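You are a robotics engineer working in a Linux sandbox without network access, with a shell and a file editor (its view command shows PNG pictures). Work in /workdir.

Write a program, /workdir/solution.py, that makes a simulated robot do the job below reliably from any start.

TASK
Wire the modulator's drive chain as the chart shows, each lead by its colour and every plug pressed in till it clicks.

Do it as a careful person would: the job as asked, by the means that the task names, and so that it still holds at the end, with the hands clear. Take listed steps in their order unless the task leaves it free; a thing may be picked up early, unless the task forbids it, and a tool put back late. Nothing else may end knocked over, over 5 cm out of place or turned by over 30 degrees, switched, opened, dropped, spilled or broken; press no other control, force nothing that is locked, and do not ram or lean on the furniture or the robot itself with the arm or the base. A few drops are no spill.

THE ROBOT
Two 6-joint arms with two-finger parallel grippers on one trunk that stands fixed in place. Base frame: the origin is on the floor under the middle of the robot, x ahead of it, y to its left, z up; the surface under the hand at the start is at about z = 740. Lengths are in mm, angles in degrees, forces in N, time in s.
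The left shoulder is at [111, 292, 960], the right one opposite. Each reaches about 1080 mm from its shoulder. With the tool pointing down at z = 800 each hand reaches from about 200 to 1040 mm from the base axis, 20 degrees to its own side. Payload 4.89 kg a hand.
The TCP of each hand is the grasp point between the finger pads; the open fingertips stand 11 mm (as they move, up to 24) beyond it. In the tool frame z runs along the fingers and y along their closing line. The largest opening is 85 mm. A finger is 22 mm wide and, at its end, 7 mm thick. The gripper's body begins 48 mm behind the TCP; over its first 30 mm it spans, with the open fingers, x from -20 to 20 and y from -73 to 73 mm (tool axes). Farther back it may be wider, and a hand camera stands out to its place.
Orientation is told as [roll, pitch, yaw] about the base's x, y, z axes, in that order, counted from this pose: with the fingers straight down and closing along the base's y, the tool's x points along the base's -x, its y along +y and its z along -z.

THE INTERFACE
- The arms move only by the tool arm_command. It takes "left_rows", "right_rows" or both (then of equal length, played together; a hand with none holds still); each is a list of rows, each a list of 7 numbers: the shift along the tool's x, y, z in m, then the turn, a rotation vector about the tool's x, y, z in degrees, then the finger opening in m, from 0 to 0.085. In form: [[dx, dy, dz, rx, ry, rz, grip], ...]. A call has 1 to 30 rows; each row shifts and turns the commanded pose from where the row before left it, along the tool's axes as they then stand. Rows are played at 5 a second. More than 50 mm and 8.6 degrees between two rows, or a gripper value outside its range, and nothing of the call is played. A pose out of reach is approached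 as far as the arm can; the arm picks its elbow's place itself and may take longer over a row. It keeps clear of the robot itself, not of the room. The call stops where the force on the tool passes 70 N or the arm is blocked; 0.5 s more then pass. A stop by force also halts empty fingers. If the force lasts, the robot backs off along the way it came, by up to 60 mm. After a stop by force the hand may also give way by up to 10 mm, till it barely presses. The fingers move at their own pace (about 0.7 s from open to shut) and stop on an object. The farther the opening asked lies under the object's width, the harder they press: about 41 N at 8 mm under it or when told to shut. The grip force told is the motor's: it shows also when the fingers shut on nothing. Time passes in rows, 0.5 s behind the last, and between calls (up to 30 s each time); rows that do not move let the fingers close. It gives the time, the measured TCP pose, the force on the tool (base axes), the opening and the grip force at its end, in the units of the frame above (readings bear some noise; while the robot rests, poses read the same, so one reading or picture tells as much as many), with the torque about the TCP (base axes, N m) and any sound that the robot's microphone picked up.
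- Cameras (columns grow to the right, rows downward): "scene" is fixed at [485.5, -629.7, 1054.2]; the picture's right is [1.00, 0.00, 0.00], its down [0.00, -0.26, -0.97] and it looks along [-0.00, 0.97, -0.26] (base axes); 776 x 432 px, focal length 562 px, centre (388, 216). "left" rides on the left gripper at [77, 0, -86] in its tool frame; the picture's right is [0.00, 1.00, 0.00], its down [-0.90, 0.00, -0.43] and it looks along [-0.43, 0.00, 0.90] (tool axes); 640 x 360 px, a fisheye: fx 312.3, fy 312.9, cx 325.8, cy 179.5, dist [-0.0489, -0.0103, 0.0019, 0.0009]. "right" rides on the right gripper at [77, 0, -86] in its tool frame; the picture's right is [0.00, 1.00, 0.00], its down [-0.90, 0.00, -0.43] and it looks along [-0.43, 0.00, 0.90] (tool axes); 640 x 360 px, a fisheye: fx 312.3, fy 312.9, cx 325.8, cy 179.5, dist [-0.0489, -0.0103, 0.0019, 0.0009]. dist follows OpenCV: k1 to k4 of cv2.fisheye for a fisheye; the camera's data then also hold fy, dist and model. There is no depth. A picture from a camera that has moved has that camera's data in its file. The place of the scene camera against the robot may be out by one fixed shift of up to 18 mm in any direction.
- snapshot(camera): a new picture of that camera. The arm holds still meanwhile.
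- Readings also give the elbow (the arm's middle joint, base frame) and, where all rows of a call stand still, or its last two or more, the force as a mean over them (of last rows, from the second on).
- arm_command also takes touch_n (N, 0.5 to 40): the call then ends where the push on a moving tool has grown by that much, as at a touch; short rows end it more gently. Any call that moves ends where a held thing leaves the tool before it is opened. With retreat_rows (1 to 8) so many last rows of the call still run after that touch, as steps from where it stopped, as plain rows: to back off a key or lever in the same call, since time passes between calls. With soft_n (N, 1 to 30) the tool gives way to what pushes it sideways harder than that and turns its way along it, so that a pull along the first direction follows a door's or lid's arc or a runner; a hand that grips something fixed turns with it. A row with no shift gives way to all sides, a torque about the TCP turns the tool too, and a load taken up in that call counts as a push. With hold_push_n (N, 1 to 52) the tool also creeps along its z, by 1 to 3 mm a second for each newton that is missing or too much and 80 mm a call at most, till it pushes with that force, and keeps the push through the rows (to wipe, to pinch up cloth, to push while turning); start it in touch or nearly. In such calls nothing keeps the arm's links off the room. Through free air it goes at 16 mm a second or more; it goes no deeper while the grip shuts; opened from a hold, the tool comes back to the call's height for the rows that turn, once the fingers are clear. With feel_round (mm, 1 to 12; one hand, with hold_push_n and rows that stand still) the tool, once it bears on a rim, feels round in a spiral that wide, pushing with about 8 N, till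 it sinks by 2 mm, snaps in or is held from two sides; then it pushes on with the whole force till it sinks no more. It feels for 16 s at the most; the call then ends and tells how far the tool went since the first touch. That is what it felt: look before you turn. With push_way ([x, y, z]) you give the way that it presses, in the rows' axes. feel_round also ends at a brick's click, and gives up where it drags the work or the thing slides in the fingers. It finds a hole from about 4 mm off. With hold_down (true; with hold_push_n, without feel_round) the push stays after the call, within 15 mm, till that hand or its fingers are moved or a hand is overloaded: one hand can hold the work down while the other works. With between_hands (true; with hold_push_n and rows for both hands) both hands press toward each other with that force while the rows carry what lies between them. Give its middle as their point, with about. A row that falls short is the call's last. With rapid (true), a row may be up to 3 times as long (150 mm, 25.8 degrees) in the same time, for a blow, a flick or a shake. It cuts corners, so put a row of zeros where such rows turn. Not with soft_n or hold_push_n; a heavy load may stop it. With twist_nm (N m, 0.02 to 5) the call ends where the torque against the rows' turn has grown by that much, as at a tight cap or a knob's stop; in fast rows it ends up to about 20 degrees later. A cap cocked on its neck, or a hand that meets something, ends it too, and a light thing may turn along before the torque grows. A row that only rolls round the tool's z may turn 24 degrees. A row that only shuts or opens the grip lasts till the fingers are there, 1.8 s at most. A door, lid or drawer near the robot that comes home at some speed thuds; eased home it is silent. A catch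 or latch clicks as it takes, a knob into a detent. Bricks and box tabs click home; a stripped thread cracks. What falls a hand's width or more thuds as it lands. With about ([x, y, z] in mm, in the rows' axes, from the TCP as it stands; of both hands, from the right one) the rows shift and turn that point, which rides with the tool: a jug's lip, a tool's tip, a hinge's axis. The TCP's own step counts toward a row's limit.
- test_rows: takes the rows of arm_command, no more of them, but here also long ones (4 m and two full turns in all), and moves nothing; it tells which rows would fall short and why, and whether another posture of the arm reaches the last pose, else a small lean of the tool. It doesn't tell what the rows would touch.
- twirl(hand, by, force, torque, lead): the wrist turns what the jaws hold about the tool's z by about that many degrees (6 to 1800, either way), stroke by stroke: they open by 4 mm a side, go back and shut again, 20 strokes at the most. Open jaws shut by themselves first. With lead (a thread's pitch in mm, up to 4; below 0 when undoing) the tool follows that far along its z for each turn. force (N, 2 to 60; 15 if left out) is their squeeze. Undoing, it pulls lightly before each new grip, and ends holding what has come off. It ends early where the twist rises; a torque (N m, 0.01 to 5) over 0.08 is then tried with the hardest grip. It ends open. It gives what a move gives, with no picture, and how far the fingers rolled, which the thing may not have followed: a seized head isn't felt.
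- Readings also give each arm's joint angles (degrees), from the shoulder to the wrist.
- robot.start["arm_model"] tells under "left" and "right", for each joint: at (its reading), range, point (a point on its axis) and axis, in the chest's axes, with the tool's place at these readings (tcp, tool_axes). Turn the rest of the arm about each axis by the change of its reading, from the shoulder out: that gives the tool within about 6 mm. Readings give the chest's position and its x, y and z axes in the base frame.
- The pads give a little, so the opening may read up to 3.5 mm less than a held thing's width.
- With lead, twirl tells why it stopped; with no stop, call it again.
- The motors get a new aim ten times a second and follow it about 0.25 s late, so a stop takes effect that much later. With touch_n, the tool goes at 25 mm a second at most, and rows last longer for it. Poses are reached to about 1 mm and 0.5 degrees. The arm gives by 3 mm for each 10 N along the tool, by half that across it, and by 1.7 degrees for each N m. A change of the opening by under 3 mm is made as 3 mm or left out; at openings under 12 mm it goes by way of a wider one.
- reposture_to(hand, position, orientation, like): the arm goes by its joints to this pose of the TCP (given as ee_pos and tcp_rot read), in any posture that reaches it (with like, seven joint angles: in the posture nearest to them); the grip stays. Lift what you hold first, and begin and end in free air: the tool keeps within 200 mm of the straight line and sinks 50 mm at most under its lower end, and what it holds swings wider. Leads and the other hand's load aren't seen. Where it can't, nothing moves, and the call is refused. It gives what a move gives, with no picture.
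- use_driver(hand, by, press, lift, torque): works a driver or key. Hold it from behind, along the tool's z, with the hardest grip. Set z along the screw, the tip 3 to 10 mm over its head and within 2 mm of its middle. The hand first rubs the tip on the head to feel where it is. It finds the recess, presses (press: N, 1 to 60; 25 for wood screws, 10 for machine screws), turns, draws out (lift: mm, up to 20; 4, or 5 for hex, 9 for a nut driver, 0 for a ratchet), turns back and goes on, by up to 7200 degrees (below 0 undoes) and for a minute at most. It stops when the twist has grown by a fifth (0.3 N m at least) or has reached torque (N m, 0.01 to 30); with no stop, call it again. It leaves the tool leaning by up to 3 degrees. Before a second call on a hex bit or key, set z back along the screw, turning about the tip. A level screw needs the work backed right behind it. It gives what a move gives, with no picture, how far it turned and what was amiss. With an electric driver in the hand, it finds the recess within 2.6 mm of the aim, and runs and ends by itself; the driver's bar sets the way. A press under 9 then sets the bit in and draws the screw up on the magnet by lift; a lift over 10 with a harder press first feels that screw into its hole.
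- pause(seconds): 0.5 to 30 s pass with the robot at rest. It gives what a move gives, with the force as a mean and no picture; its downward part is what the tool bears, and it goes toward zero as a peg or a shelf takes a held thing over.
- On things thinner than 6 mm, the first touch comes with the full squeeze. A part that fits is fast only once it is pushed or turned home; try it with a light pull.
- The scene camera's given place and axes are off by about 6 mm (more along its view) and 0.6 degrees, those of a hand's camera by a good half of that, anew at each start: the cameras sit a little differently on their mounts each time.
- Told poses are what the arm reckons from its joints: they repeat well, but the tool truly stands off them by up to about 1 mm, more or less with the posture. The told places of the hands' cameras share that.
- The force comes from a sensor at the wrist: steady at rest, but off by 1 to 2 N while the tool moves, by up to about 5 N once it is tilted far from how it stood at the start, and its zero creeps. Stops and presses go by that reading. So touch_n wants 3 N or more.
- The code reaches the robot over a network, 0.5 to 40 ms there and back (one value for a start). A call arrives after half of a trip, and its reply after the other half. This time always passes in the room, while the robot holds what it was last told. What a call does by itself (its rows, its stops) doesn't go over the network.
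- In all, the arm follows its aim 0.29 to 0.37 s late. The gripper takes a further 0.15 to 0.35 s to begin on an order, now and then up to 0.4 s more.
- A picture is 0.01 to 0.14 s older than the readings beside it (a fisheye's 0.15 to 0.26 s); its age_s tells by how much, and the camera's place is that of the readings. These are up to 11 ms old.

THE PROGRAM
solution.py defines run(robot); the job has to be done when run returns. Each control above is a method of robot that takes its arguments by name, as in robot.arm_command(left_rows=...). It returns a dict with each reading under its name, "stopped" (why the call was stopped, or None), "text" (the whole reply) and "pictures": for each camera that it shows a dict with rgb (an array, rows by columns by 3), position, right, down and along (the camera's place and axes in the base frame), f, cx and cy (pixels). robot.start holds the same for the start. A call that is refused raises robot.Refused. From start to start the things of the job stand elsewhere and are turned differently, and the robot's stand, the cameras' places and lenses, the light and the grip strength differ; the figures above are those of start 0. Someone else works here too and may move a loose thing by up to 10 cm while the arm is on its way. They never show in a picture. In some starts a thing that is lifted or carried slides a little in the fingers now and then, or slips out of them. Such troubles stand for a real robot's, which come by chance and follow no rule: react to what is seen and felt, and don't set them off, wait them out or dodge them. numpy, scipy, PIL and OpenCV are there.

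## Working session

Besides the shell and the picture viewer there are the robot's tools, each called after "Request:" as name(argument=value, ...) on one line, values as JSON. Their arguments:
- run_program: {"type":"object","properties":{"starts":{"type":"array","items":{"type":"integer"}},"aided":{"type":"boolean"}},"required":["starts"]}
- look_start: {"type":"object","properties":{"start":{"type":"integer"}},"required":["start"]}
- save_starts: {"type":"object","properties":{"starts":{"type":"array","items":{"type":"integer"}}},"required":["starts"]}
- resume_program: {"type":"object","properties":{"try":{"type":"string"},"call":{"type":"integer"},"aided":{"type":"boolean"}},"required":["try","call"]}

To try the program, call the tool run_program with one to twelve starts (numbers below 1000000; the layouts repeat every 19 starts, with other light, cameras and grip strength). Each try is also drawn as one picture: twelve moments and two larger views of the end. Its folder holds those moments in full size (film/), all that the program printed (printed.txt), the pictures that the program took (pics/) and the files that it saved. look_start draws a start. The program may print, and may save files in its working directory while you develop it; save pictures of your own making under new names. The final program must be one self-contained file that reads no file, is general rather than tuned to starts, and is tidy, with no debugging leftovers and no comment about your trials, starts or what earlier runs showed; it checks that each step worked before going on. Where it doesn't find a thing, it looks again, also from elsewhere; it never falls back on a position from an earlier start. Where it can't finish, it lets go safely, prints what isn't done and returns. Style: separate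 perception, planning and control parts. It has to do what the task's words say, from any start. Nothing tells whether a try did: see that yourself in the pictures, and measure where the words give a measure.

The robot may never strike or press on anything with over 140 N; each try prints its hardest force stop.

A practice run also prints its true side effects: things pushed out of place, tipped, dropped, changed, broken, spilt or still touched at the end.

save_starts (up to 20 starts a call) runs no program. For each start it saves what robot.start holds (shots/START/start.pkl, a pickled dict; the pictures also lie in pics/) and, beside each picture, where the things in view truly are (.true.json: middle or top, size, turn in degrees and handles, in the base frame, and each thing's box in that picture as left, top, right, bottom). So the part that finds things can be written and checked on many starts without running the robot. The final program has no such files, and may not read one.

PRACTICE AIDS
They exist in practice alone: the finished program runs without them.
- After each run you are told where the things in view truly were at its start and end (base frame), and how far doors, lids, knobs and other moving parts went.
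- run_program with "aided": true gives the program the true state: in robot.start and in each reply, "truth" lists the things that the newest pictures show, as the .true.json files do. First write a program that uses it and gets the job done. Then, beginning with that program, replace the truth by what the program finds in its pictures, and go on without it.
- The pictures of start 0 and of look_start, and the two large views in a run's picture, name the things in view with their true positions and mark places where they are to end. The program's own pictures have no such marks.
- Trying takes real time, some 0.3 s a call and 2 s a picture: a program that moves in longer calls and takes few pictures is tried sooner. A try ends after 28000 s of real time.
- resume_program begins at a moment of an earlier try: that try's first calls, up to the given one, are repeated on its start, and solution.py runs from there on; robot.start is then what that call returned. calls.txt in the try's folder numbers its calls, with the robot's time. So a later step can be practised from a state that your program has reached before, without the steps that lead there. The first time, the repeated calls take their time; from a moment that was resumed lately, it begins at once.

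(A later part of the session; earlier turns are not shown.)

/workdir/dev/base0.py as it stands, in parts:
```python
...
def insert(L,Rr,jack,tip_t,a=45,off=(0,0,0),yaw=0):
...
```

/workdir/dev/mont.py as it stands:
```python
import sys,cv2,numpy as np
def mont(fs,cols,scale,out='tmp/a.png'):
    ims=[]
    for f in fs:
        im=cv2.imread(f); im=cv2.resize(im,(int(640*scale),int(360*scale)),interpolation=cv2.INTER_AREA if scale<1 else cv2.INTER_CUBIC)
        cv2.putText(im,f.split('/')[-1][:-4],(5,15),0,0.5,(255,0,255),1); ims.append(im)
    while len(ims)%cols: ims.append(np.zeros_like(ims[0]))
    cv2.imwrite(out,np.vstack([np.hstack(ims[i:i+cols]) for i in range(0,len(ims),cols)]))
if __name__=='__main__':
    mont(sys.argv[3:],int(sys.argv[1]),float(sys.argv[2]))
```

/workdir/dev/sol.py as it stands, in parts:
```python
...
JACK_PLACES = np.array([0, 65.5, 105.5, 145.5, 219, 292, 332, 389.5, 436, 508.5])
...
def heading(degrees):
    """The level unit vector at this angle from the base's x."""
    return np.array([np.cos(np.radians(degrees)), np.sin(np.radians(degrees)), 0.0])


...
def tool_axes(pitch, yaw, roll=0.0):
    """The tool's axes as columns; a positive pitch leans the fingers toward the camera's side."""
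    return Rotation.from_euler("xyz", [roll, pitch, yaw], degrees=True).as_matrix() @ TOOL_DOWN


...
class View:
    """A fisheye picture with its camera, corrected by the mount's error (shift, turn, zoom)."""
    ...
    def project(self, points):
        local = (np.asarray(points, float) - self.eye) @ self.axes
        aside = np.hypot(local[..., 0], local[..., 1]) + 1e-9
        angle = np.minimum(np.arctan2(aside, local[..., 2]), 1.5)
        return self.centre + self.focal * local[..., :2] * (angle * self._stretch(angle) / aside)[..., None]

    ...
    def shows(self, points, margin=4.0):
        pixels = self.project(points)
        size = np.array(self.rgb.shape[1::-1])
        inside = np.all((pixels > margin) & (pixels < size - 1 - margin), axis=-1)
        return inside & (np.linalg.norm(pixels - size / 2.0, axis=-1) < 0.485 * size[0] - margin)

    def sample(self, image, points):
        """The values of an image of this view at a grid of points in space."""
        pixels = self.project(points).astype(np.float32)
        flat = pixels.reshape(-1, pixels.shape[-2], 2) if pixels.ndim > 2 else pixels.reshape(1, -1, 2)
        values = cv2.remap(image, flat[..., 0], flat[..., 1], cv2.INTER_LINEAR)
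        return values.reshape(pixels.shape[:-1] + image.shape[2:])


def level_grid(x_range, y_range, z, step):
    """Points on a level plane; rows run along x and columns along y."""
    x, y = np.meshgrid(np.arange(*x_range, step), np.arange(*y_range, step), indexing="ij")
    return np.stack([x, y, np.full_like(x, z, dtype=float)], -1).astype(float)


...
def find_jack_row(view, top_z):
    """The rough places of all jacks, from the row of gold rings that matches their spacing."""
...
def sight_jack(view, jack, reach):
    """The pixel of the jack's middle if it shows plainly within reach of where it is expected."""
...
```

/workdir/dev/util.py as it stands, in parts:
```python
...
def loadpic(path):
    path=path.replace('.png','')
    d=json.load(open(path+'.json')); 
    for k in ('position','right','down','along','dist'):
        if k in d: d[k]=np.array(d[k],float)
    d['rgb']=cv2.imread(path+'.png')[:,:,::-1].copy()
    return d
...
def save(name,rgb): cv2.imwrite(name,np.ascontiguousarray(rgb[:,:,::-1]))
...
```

```bash
cd /workdir; cat > dev/t_cal.py <<'EOF'
import sys,glob; sys.path.insert(0,'dev')
from util import loadpic
from sol import *
np.set_printoptions(suppress=True,precision=2,linewidth=150)
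for s in (0,5,6,9,16):
    pics=[loadpic(f) for f in sorted(glob.glob(f'runs/007_start{s}/pics/*left.png'))[1:]]
    J=find_jack_row(View(pics[0]),776.)
    mount=np.zeros(7)
    def jacks(p): return np.array([p[0],p[1],p[2]])+np.outer(JACK_PLACES+np.r_[0,p[4:13]],heading(p[3]))
    p=np.r_[J[0],-90,np.zeros(9)]
    for reach in (12,6,3):
        obs=[]
        for k,pic in enumerate(pics):
            v=View(pic,mount)
            for j,jk in enumerate(jacks(p)):
                if np.linalg.norm(jk-v.eye)>330: continue
                u=sight_jack(v,jk,reach)
                if u is not None: obs.append((k,j,u))
        def res(x):
            vs=[View(pic,x[:7]) for pic in pics]; Jx=jacks(x[7:])
            return np.r_[np.concatenate([vs[k].project(Jx[j])-u for k,j,u in obs])/0.6,x[:3]/4,x[3:6]/0.4,x[6]/0.7,x[11:]/3]
        o=least_squares(res,np.r_[mount,p],loss='soft_l1'); mount=o.x[:7]; p=o.x[7:]
    r=o.fun[:2*len(obs)].reshape(-1,2)*0.6
    print(s,len(obs),'rms',np.sqrt((r**2).mean()).round(2),np.median(np.abs(r)).round(2),'mount',mount,'rail',p[:4],'\n    ',JACK_PLACES[1:]+p[4:],np.bincount([k for k,j,u in obs]))
    print('    sd',np.sqrt(np.diag(np.linalg.inv(o.jac.T@o.jac)))[:11])
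EOF
python3 dev/t_cal.py; python3 dev/mont.py 3 0.85 runs/007_start11/pics/*left.png runs/007_start9/pics/0{0[4-9],[1-3]?}*left.png runs/007_start16/pics/004_left.png 2>&1 | tail -1; ls runs/007_start9/pics/*left.png
```

```text
0 32 rms 0.19 0.12 mount [-1.33  0.05 -3.85 -0.31 -0.15 -0.17 -0.06] rail [613.92 440.26 777.81 -89.98] 
     [ 65.1  105.15 145.15 217.72 290.18 330.27 387.31 433.31 505.15] [0 3 6 9 5 5 2 1 1]
    sd [0.48 0.6  1.13 0.12 0.12 0.05 0.37 0.34 0.41 0.27 0.05]
5 31 rms 0.22 0.1 mount [-0.13  1.31 -3.06 -0.24 -0.33  0.09  0.01] rail [664.31 440.8  777.87 -89.98] 
     [ 64.98 105.09 145.13 218.22 290.53 330.62 387.75 433.88 506.01] [0 3 5 9 5 5 2 1 1]
    sd [0.47 0.59 1.1  0.12 0.11 0.05 0.35 0.35 0.43 0.28 0.05]
6 35 rms 0.12 0.08 mount [-0.09  0.99 -0.52 -0.13  0.19 -0.52  0.01] rail [763.66 441.06 778.32 -89.97] 
     [ 65.14 105.22 145.21 217.66 290.07 330.1  387.   433.15 505.12] [0 3 6 9 5 6 2 2 2]
    sd [0.42 0.52 0.99 0.11 0.1  0.04 0.33 0.3  0.4  0.26 0.04]
9 31 rms 0.12 0.09 mount [ 4.87 -0.14 -4.4  -0.22  0.27 -0.07 -0.13] rail [662.67 440.93 777.5  -89.97] 
     [ 65.2  105.28 145.24 217.64 290.04 330.01 386.88 433.   505.05] [0 3 5 9 5 6 1 1 1]
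    sd [0.47 0.6  1.08 0.13 0.11 0.05 0.35 0.35 0.46 0.27 0.05]
16 31 rms 0.18 0.13 mount [ 0.54 -0.4  -6.23 -0.05  0.27  0.09 -0.03] rail [661.88 439.22 777.44 -89.9 ] 
     [ 65.3  105.44 145.37 217.71 290.13 330.03 386.95 433.15 505.29] [0 3 5 9 5 6 1 1 1]
    sd [0.51 0.61 1.13 0.13 0.12 0.05 0.37 0.35 0.45 0.27 0.05]

runs/007_start9/pics/000_left.png
runs/007_start9/pics/005_left.png
runs/007_start9/pics/008_left.png
runs/007_start9/pics/012_left.png
runs/007_start9/pics/015_left.png
runs/007_start9/pics/019_left.png
runs/007_start9/pics/022_left.png
runs/007_start9/pics/026_left.png
runs/007_start9/pics/029_left.png
runs/007_start9/pics/033_left.png
```

```bash
cd /workdir; python3 dev/mont.py 2 1.2 runs/007_start11/pics/005_left.png runs/007_start9/pics/033_left.png runs/007_start6/pics/026_left.png runs/007_start16/pics/026_left.png runs/007_start5/pics/029_left.png runs/007_start16/pics/005_left.png
```

```text
(no output)
```

View /workdir/tmp/a.png

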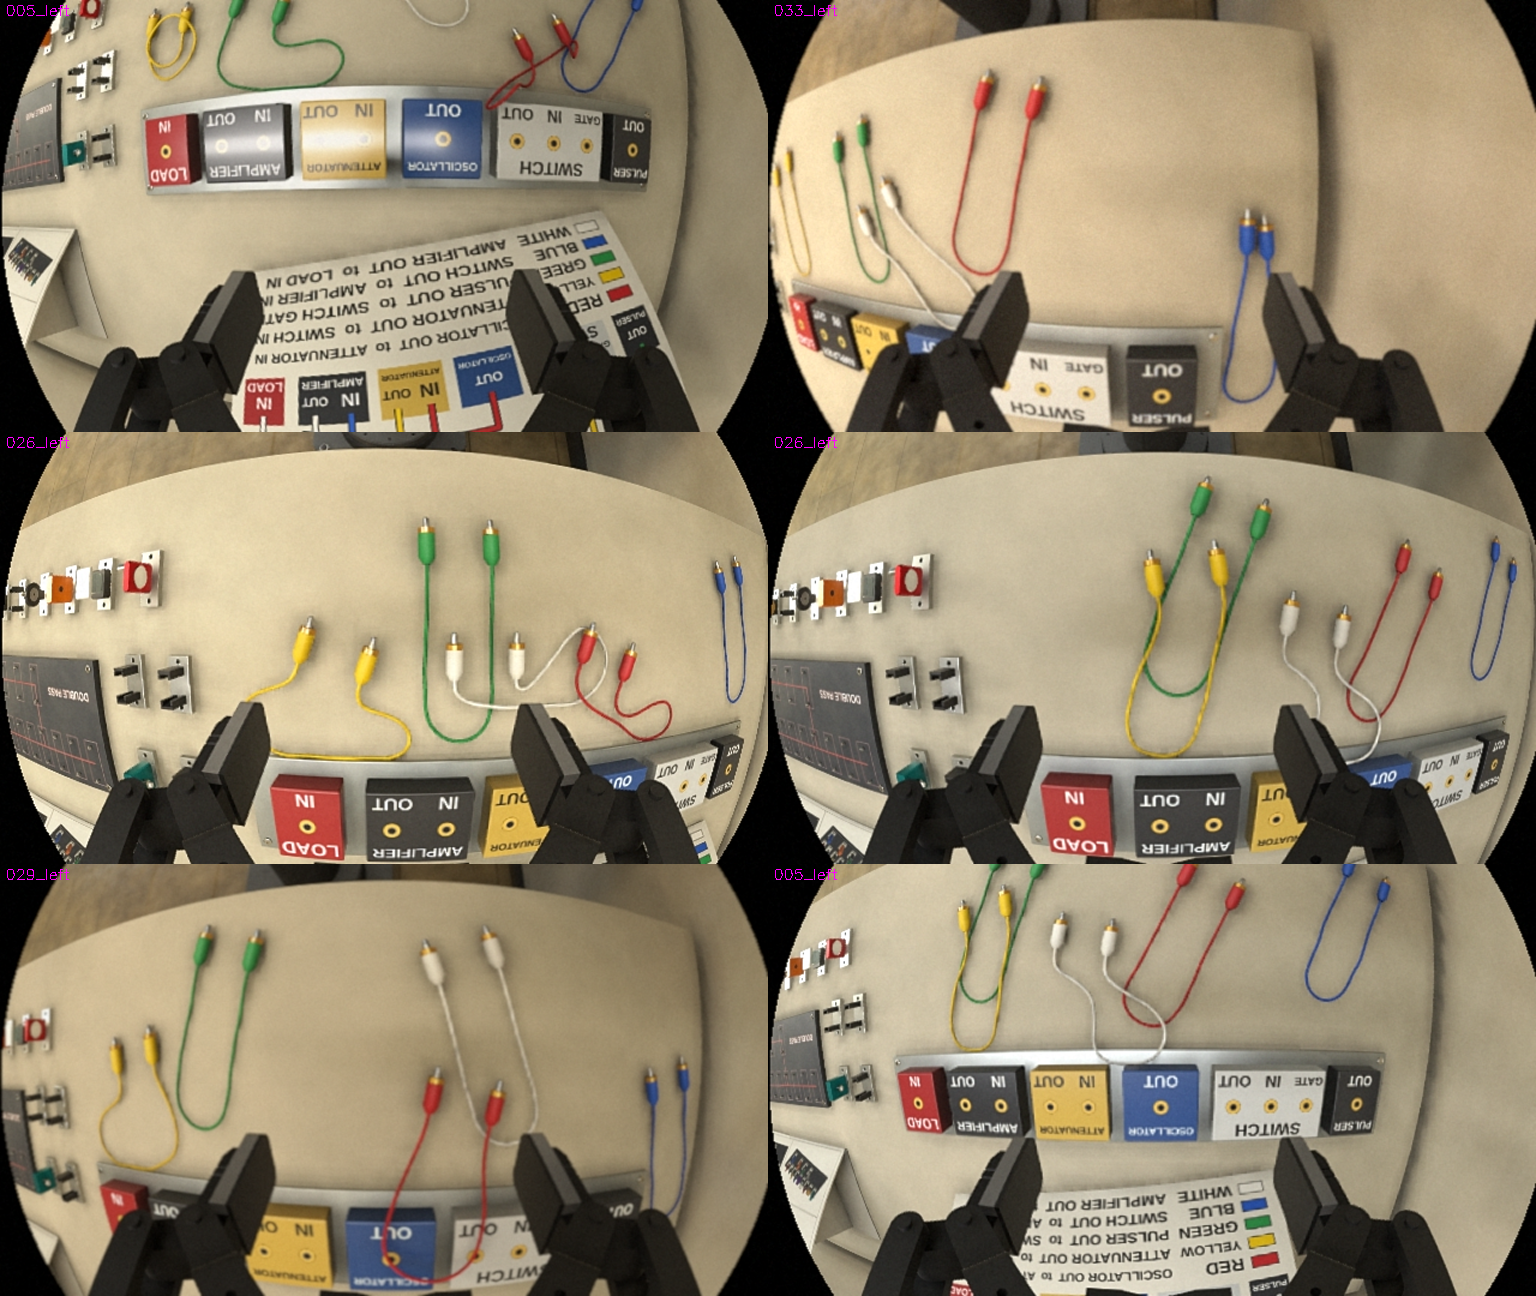

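```bash
cd /workdir; cat > dev/t_geo.py <<'EOF'
import sys,glob; sys.path.insert(0,'dev')
from util import loadpic,save
from sol import *
def grid_lines(im,u0,v0,s,du,dv,step=20):
    im=np.clip(im,0,255).astype(np.uint8).copy()
    for k in range(-60,60):
        c=int((k*step-u0)*s*du); r=int((k*step-v0)*s*dv)
        if 0<=c<im.shape[1]: im[::4,c]=(0,255,255); cv2.putText(im,str(k*step),(c+1,10),0,0.35,(255,0,255),1)
        if 0<=r<im.shape[0]: im[r,::4]=(0,255,255); cv2.putText(im,str(k*step),(0,r-1),0,0.35,(255,0,255),1)
    return im
ims=[]
for f,p,ax in (('runs/004_start0/pics/007_right',[431.6,283.9,764.5],tool_axes(44.8,-5.2)),('runs/004_start0/pics/023_right',[595.2,224.3,800.8],tool_axes(-45.1,0))):
    v=View(loadpic(f)); s=2.2
    X,Z=np.meshgrid(np.arange(-170,130,1/s),np.arange(-330,50,1/s))
    P=np.array(p)+np.stack([X,0*X,Z],-1)@ax.T
    ims.append(grid_lines(255*(v.sample(v.rgb,P)/255)**0.6,-170,-330,s,1,1))
save('tmp/a.png',np.hstack(ims))
ims=[]
for s,j0 in ((16,(662,440)),):
    for n in ('005','026','033'):
        f=sorted(glob.glob(f'runs/007_start{s}/pics/*left.png'))
        v=View(loadpic(f'runs/007_start{s}/pics/{n}_left'),np.array([ 0.54,-0.4,-6.23,-0.05,0.27,0.09,-0.03]))
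        g=level_grid((j0[0]-380,j0[0]+200),(j0[1]-760,j0[1]+240),740,1/0.8)
        ims.append(grid_lines(v.sample(v.rgb,g),-760,-380,0.8,1,1,50))
save('tmp/b.png',np.vstack([np.hstack(ims[:2]),np.hstack([ims[2],ims[2]*0])]))
EOF
python3 dev/t_geo.py; ls runs/007_start11/pics/; grep -h -o '{"name": "wiring chart[^}]*}' runs/*/pics/*.json runs/*/film/*.json 2>/dev/null | head -3
```

```text
000_left.json
000_left.png
000_right.json
000_right.png
000_scene.json
000_scene.png
005_left.json
005_left.png
```

View /workdir/tmp/a.png

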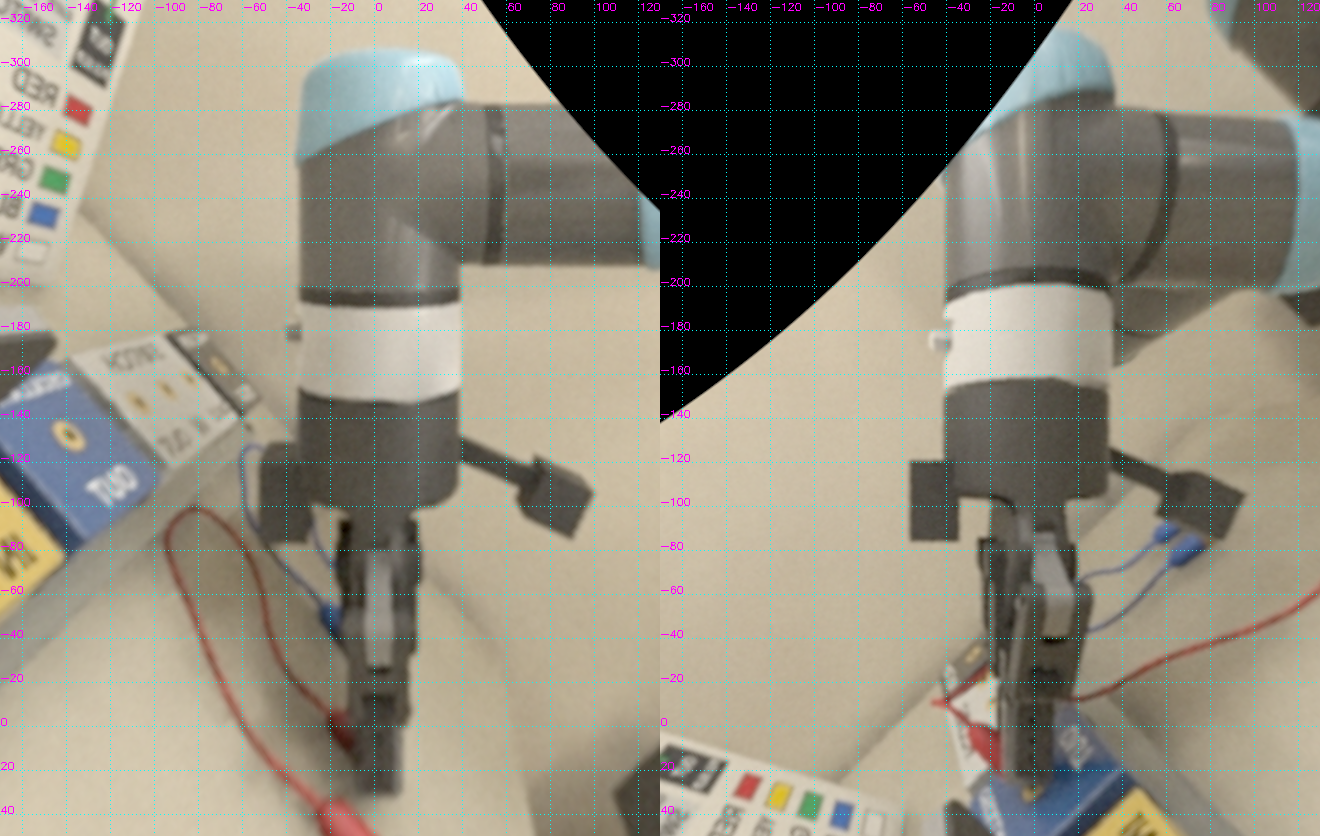

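View /workdir/tmp/b.png

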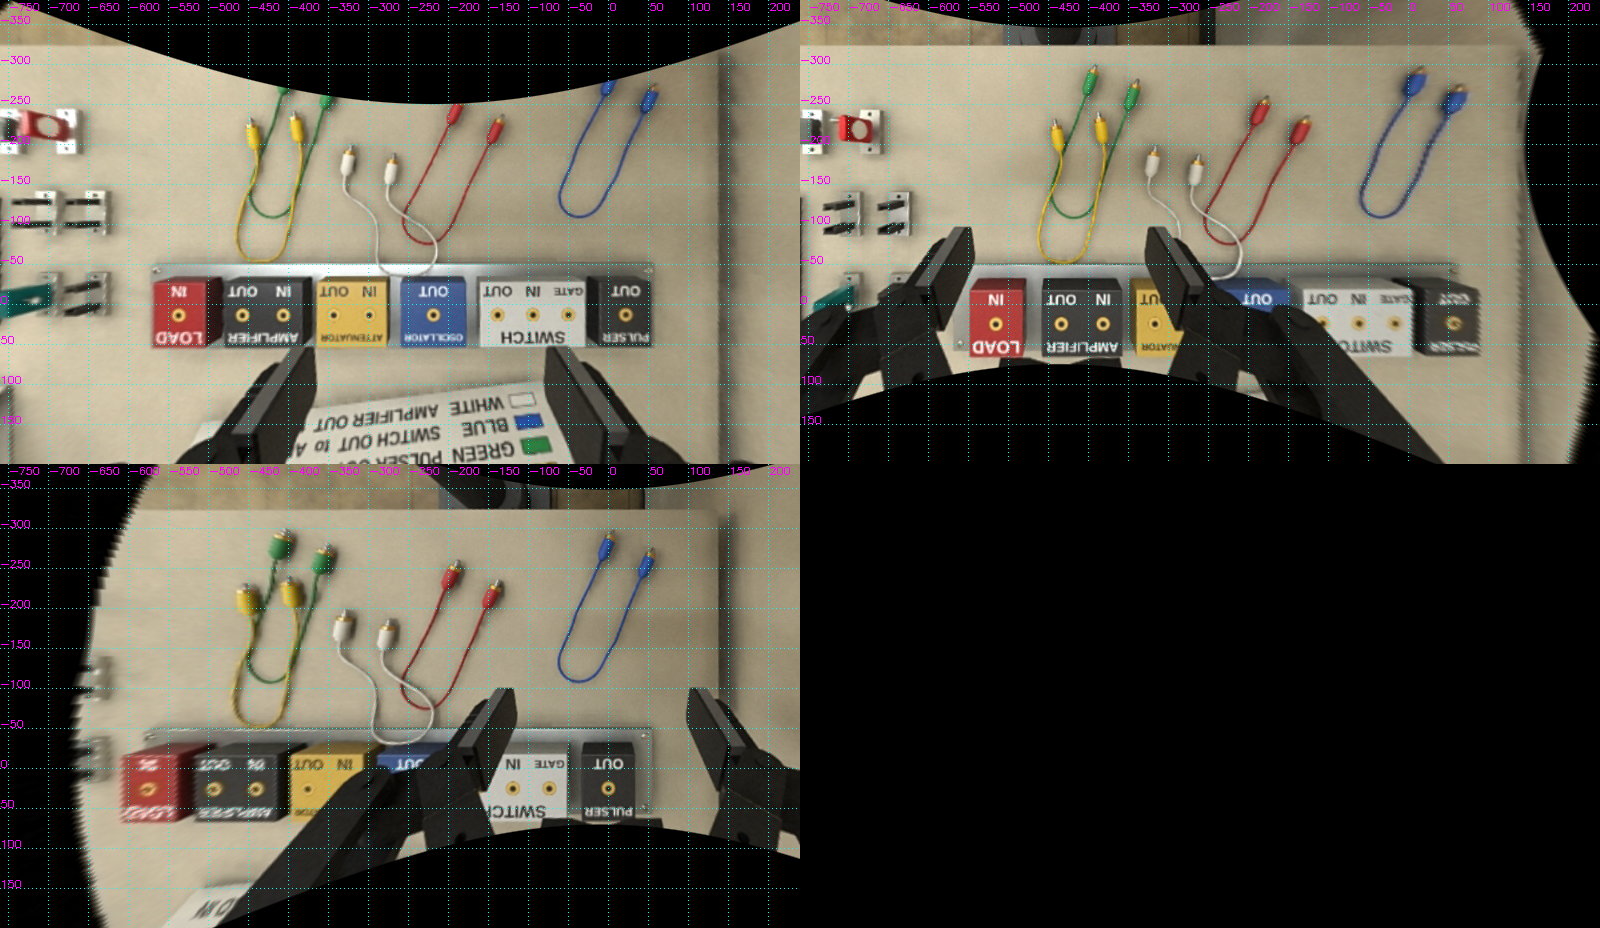

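```bash
cd /workdir; cat > dev/t_col.py <<'EOF'
import sys,glob,json; sys.path.insert(0,'dev')
from util import loadpic,save
from sol import *
np.set_printoptions(suppress=True,precision=2,linewidth=170)
rows=[]
for s in range(19):
    for c in ('left',):
        v=View(loadpic(f'shots/{s}/pics/000_{c}'))
        th=json.load(open(f'shots/{s}/pics/000_{c}.true.json'))['things']
        L=np.log(cv2.GaussianBlur(v.rgb,(0,0),0.7)+8)
        g=level_grid((400,560),(0,500),740,4); tab=np.median(v.sample(L,g)[v.shows(g)],0)
        out=''
        for col in ('red','yellow','green','blue','white'):
            ps=[t for t in th if t['name']==col+' coax plug']
            if not ps: continue
            t=min(ps,key=lambda t:np.linalg.norm(np.array(t['centre'])-v.eye))
            cen=np.array(t['centre'])+heading(t['yaw']+90)*5
            g=level_grid((cen[0]-9,cen[0]+9),(cen[1]-9,cen[1]+9),749,1); P=cv2.blur(v.sample(L,g),(5,5)).reshape(-1,3)
            g=level_grid((cen[0]-40,cen[0]+40),(cen[1]-40,cen[1]+40),740,2); bg=np.median(v.sample(L,g).reshape(-1,3),0)
            D=P-tab; f=np.stack([D[:,0]-D[:,1],D[:,2]-D[:,1],P[:,1]-bg[1]],1)
            k=np.argmax({'red':f[:,0],'yellow':-f[:,1]+f[:,2],'green':-f[:,0],'blue':f[:,1],'white':f[:,1]+f[:,2]}[col])
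            out+=' %s%s'%(col[0],f[k])
        print(s,(np.exp(tab)-8).round(),out)
EOF
python3 dev/t_col.py
```

```text
0 [174. 162. 135.]  r[ 1.11  0.13 -1.21] y[ 0.1  -0.72  0.08] g[-0.81 -0.43 -0.3 ] b[-0.52  0.76 -0.61] w[-0.05  0.09  0.3 ]
1 [196. 180. 144.]  r[ 1.05  0.11 -1.14] y[ 0.11 -0.93 -0.13] g[-0.8  -0.43 -0.35] b[-0.51  0.75 -0.55] w[-0.07  0.14  0.24]
2 [223. 203. 170.]  r[ 1.12  0.1  -1.31] y[ 0.13 -0.94 -0.25] g[-0.72 -0.42 -0.42] b[-0.46  0.74 -0.71] w[-0.07  0.13  0.21]
3 [206. 190. 151.]  r[ 1.03  0.13 -1.12] y[ 0.11 -0.75  0.01] g[-0.74 -0.42 -0.44] b[-0.49  0.78 -0.47] w[-0.06  0.1   0.29]
4 [200. 182. 152.]  r[ 1.07  0.13 -1.22] y[ 0.12 -0.97 -0.16] g[-0.8  -0.46 -0.41] b[-0.45  0.73 -0.47] w[-0.04  0.08  0.24]
5 [201. 181. 142.]  r[ 1.06  0.1  -1.17] y[ 0.11 -0.82 -0.04] g[-0.73 -0.38 -0.39] b[-0.47  0.77 -0.52] w[-0.1   0.23  0.  ]
6 [203. 186. 149.]  r[ 1.08  0.13 -1.05] y[ 0.1  -1.15  0.  ] g[-0.81 -0.41 -0.34] b[-0.52  0.78 -0.6 ] w[-0.06  0.11  0.3 ]
7 [177. 164. 134.]  r[ 1.11  0.12 -1.26] y[ 0.13 -0.95 -0.28] g[-0.8  -0.4  -0.27] b[-0.5   0.78 -0.58] w[-0.05  0.1   0.28]
8 [232. 207. 154.]  r[ 1.04  0.08 -1.18] y[ 0.06 -0.68 -0.03] g[-0.69 -0.39 -0.39] b[-0.48  0.74 -0.51] w[-0.09  0.17  0.19]
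9 [209. 186. 147.]  r[1.01 0.13 4.07] y[ 0.11 -0.91 -0.14] g[-0.71 -0.39 -0.43] b[-0.47  0.76 -0.54] w[-0.08  0.12  0.24]
10 [253. 240. 200.]  r[-0.05  0.17  0.03] y[ 0.13 -0.59 -0.28] g[-0.7  -0.4  -0.37] b[-0.38  0.71 -0.6 ] w[-0.05  0.17  0.09]
11 [181. 167. 136.]  r[ 1.11  0.16 -1.31] y[ 0.14 -1.13 -0.24] g[-0.77 -0.42 -0.31] b[-0.45  0.73 -0.52] w[-0.03  0.08  0.27]
12 [208. 185. 149.]  r[ 1.02  0.1  -1.08] y[ 0.11 -1.16 -0.08] g[-0.78 -0.43 -0.33] b[-0.49  0.74 -0.44] w[-0.07  0.13  0.29]
13 [210. 196. 162.]  r[ 1.03  0.14 -1.03] y[ 0.11 -1.05 -0.13] g[-0.73 -0.37 -0.35] b[-0.46  0.73 -0.51] w[-0.05  0.12  0.2 ]
14 [234. 217. 180.]  r[ 1.01  0.12 -1.07] y[ 0.12 -1.06 -0.15] g[-0.82 -0.43 -0.32] b[-0.47  0.72 -0.53] w[-0.07  0.16  0.15]
15 [211. 194. 151.]  r[ 1.12  0.09 -1.33] y[ 0.09 -0.86 -0.11] g[-0.73 -0.45 -0.52] b[-0.42  0.7  -0.56] w[-0.07  0.18  0.17]
16 [177. 165. 140.]  r[ 1.05  0.13 -1.09] y[ 0.13 -1.04  0.04] g[-0.79 -0.42 -0.26] b[-0.44  0.73 -0.5 ] w[-0.04  0.08  0.31]
17 [204. 186. 148.]  r[ 1.06  0.14 -1.02] y[ 0.08 -0.94 -0.05] g[-0.76 -0.43 -0.53] b[-0.51  0.77 -0.64] w[-0.07  0.12  0.24]
18 [243. 222. 181.]  r[ 1.02  0.1  -1.13] y[ 0.12 -1.01 -0.3 ] g[-0.76 -0.4  -0.25] b[-0.51  0.74 -0.6 ] w[-0.08  0.18  0.14]
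```

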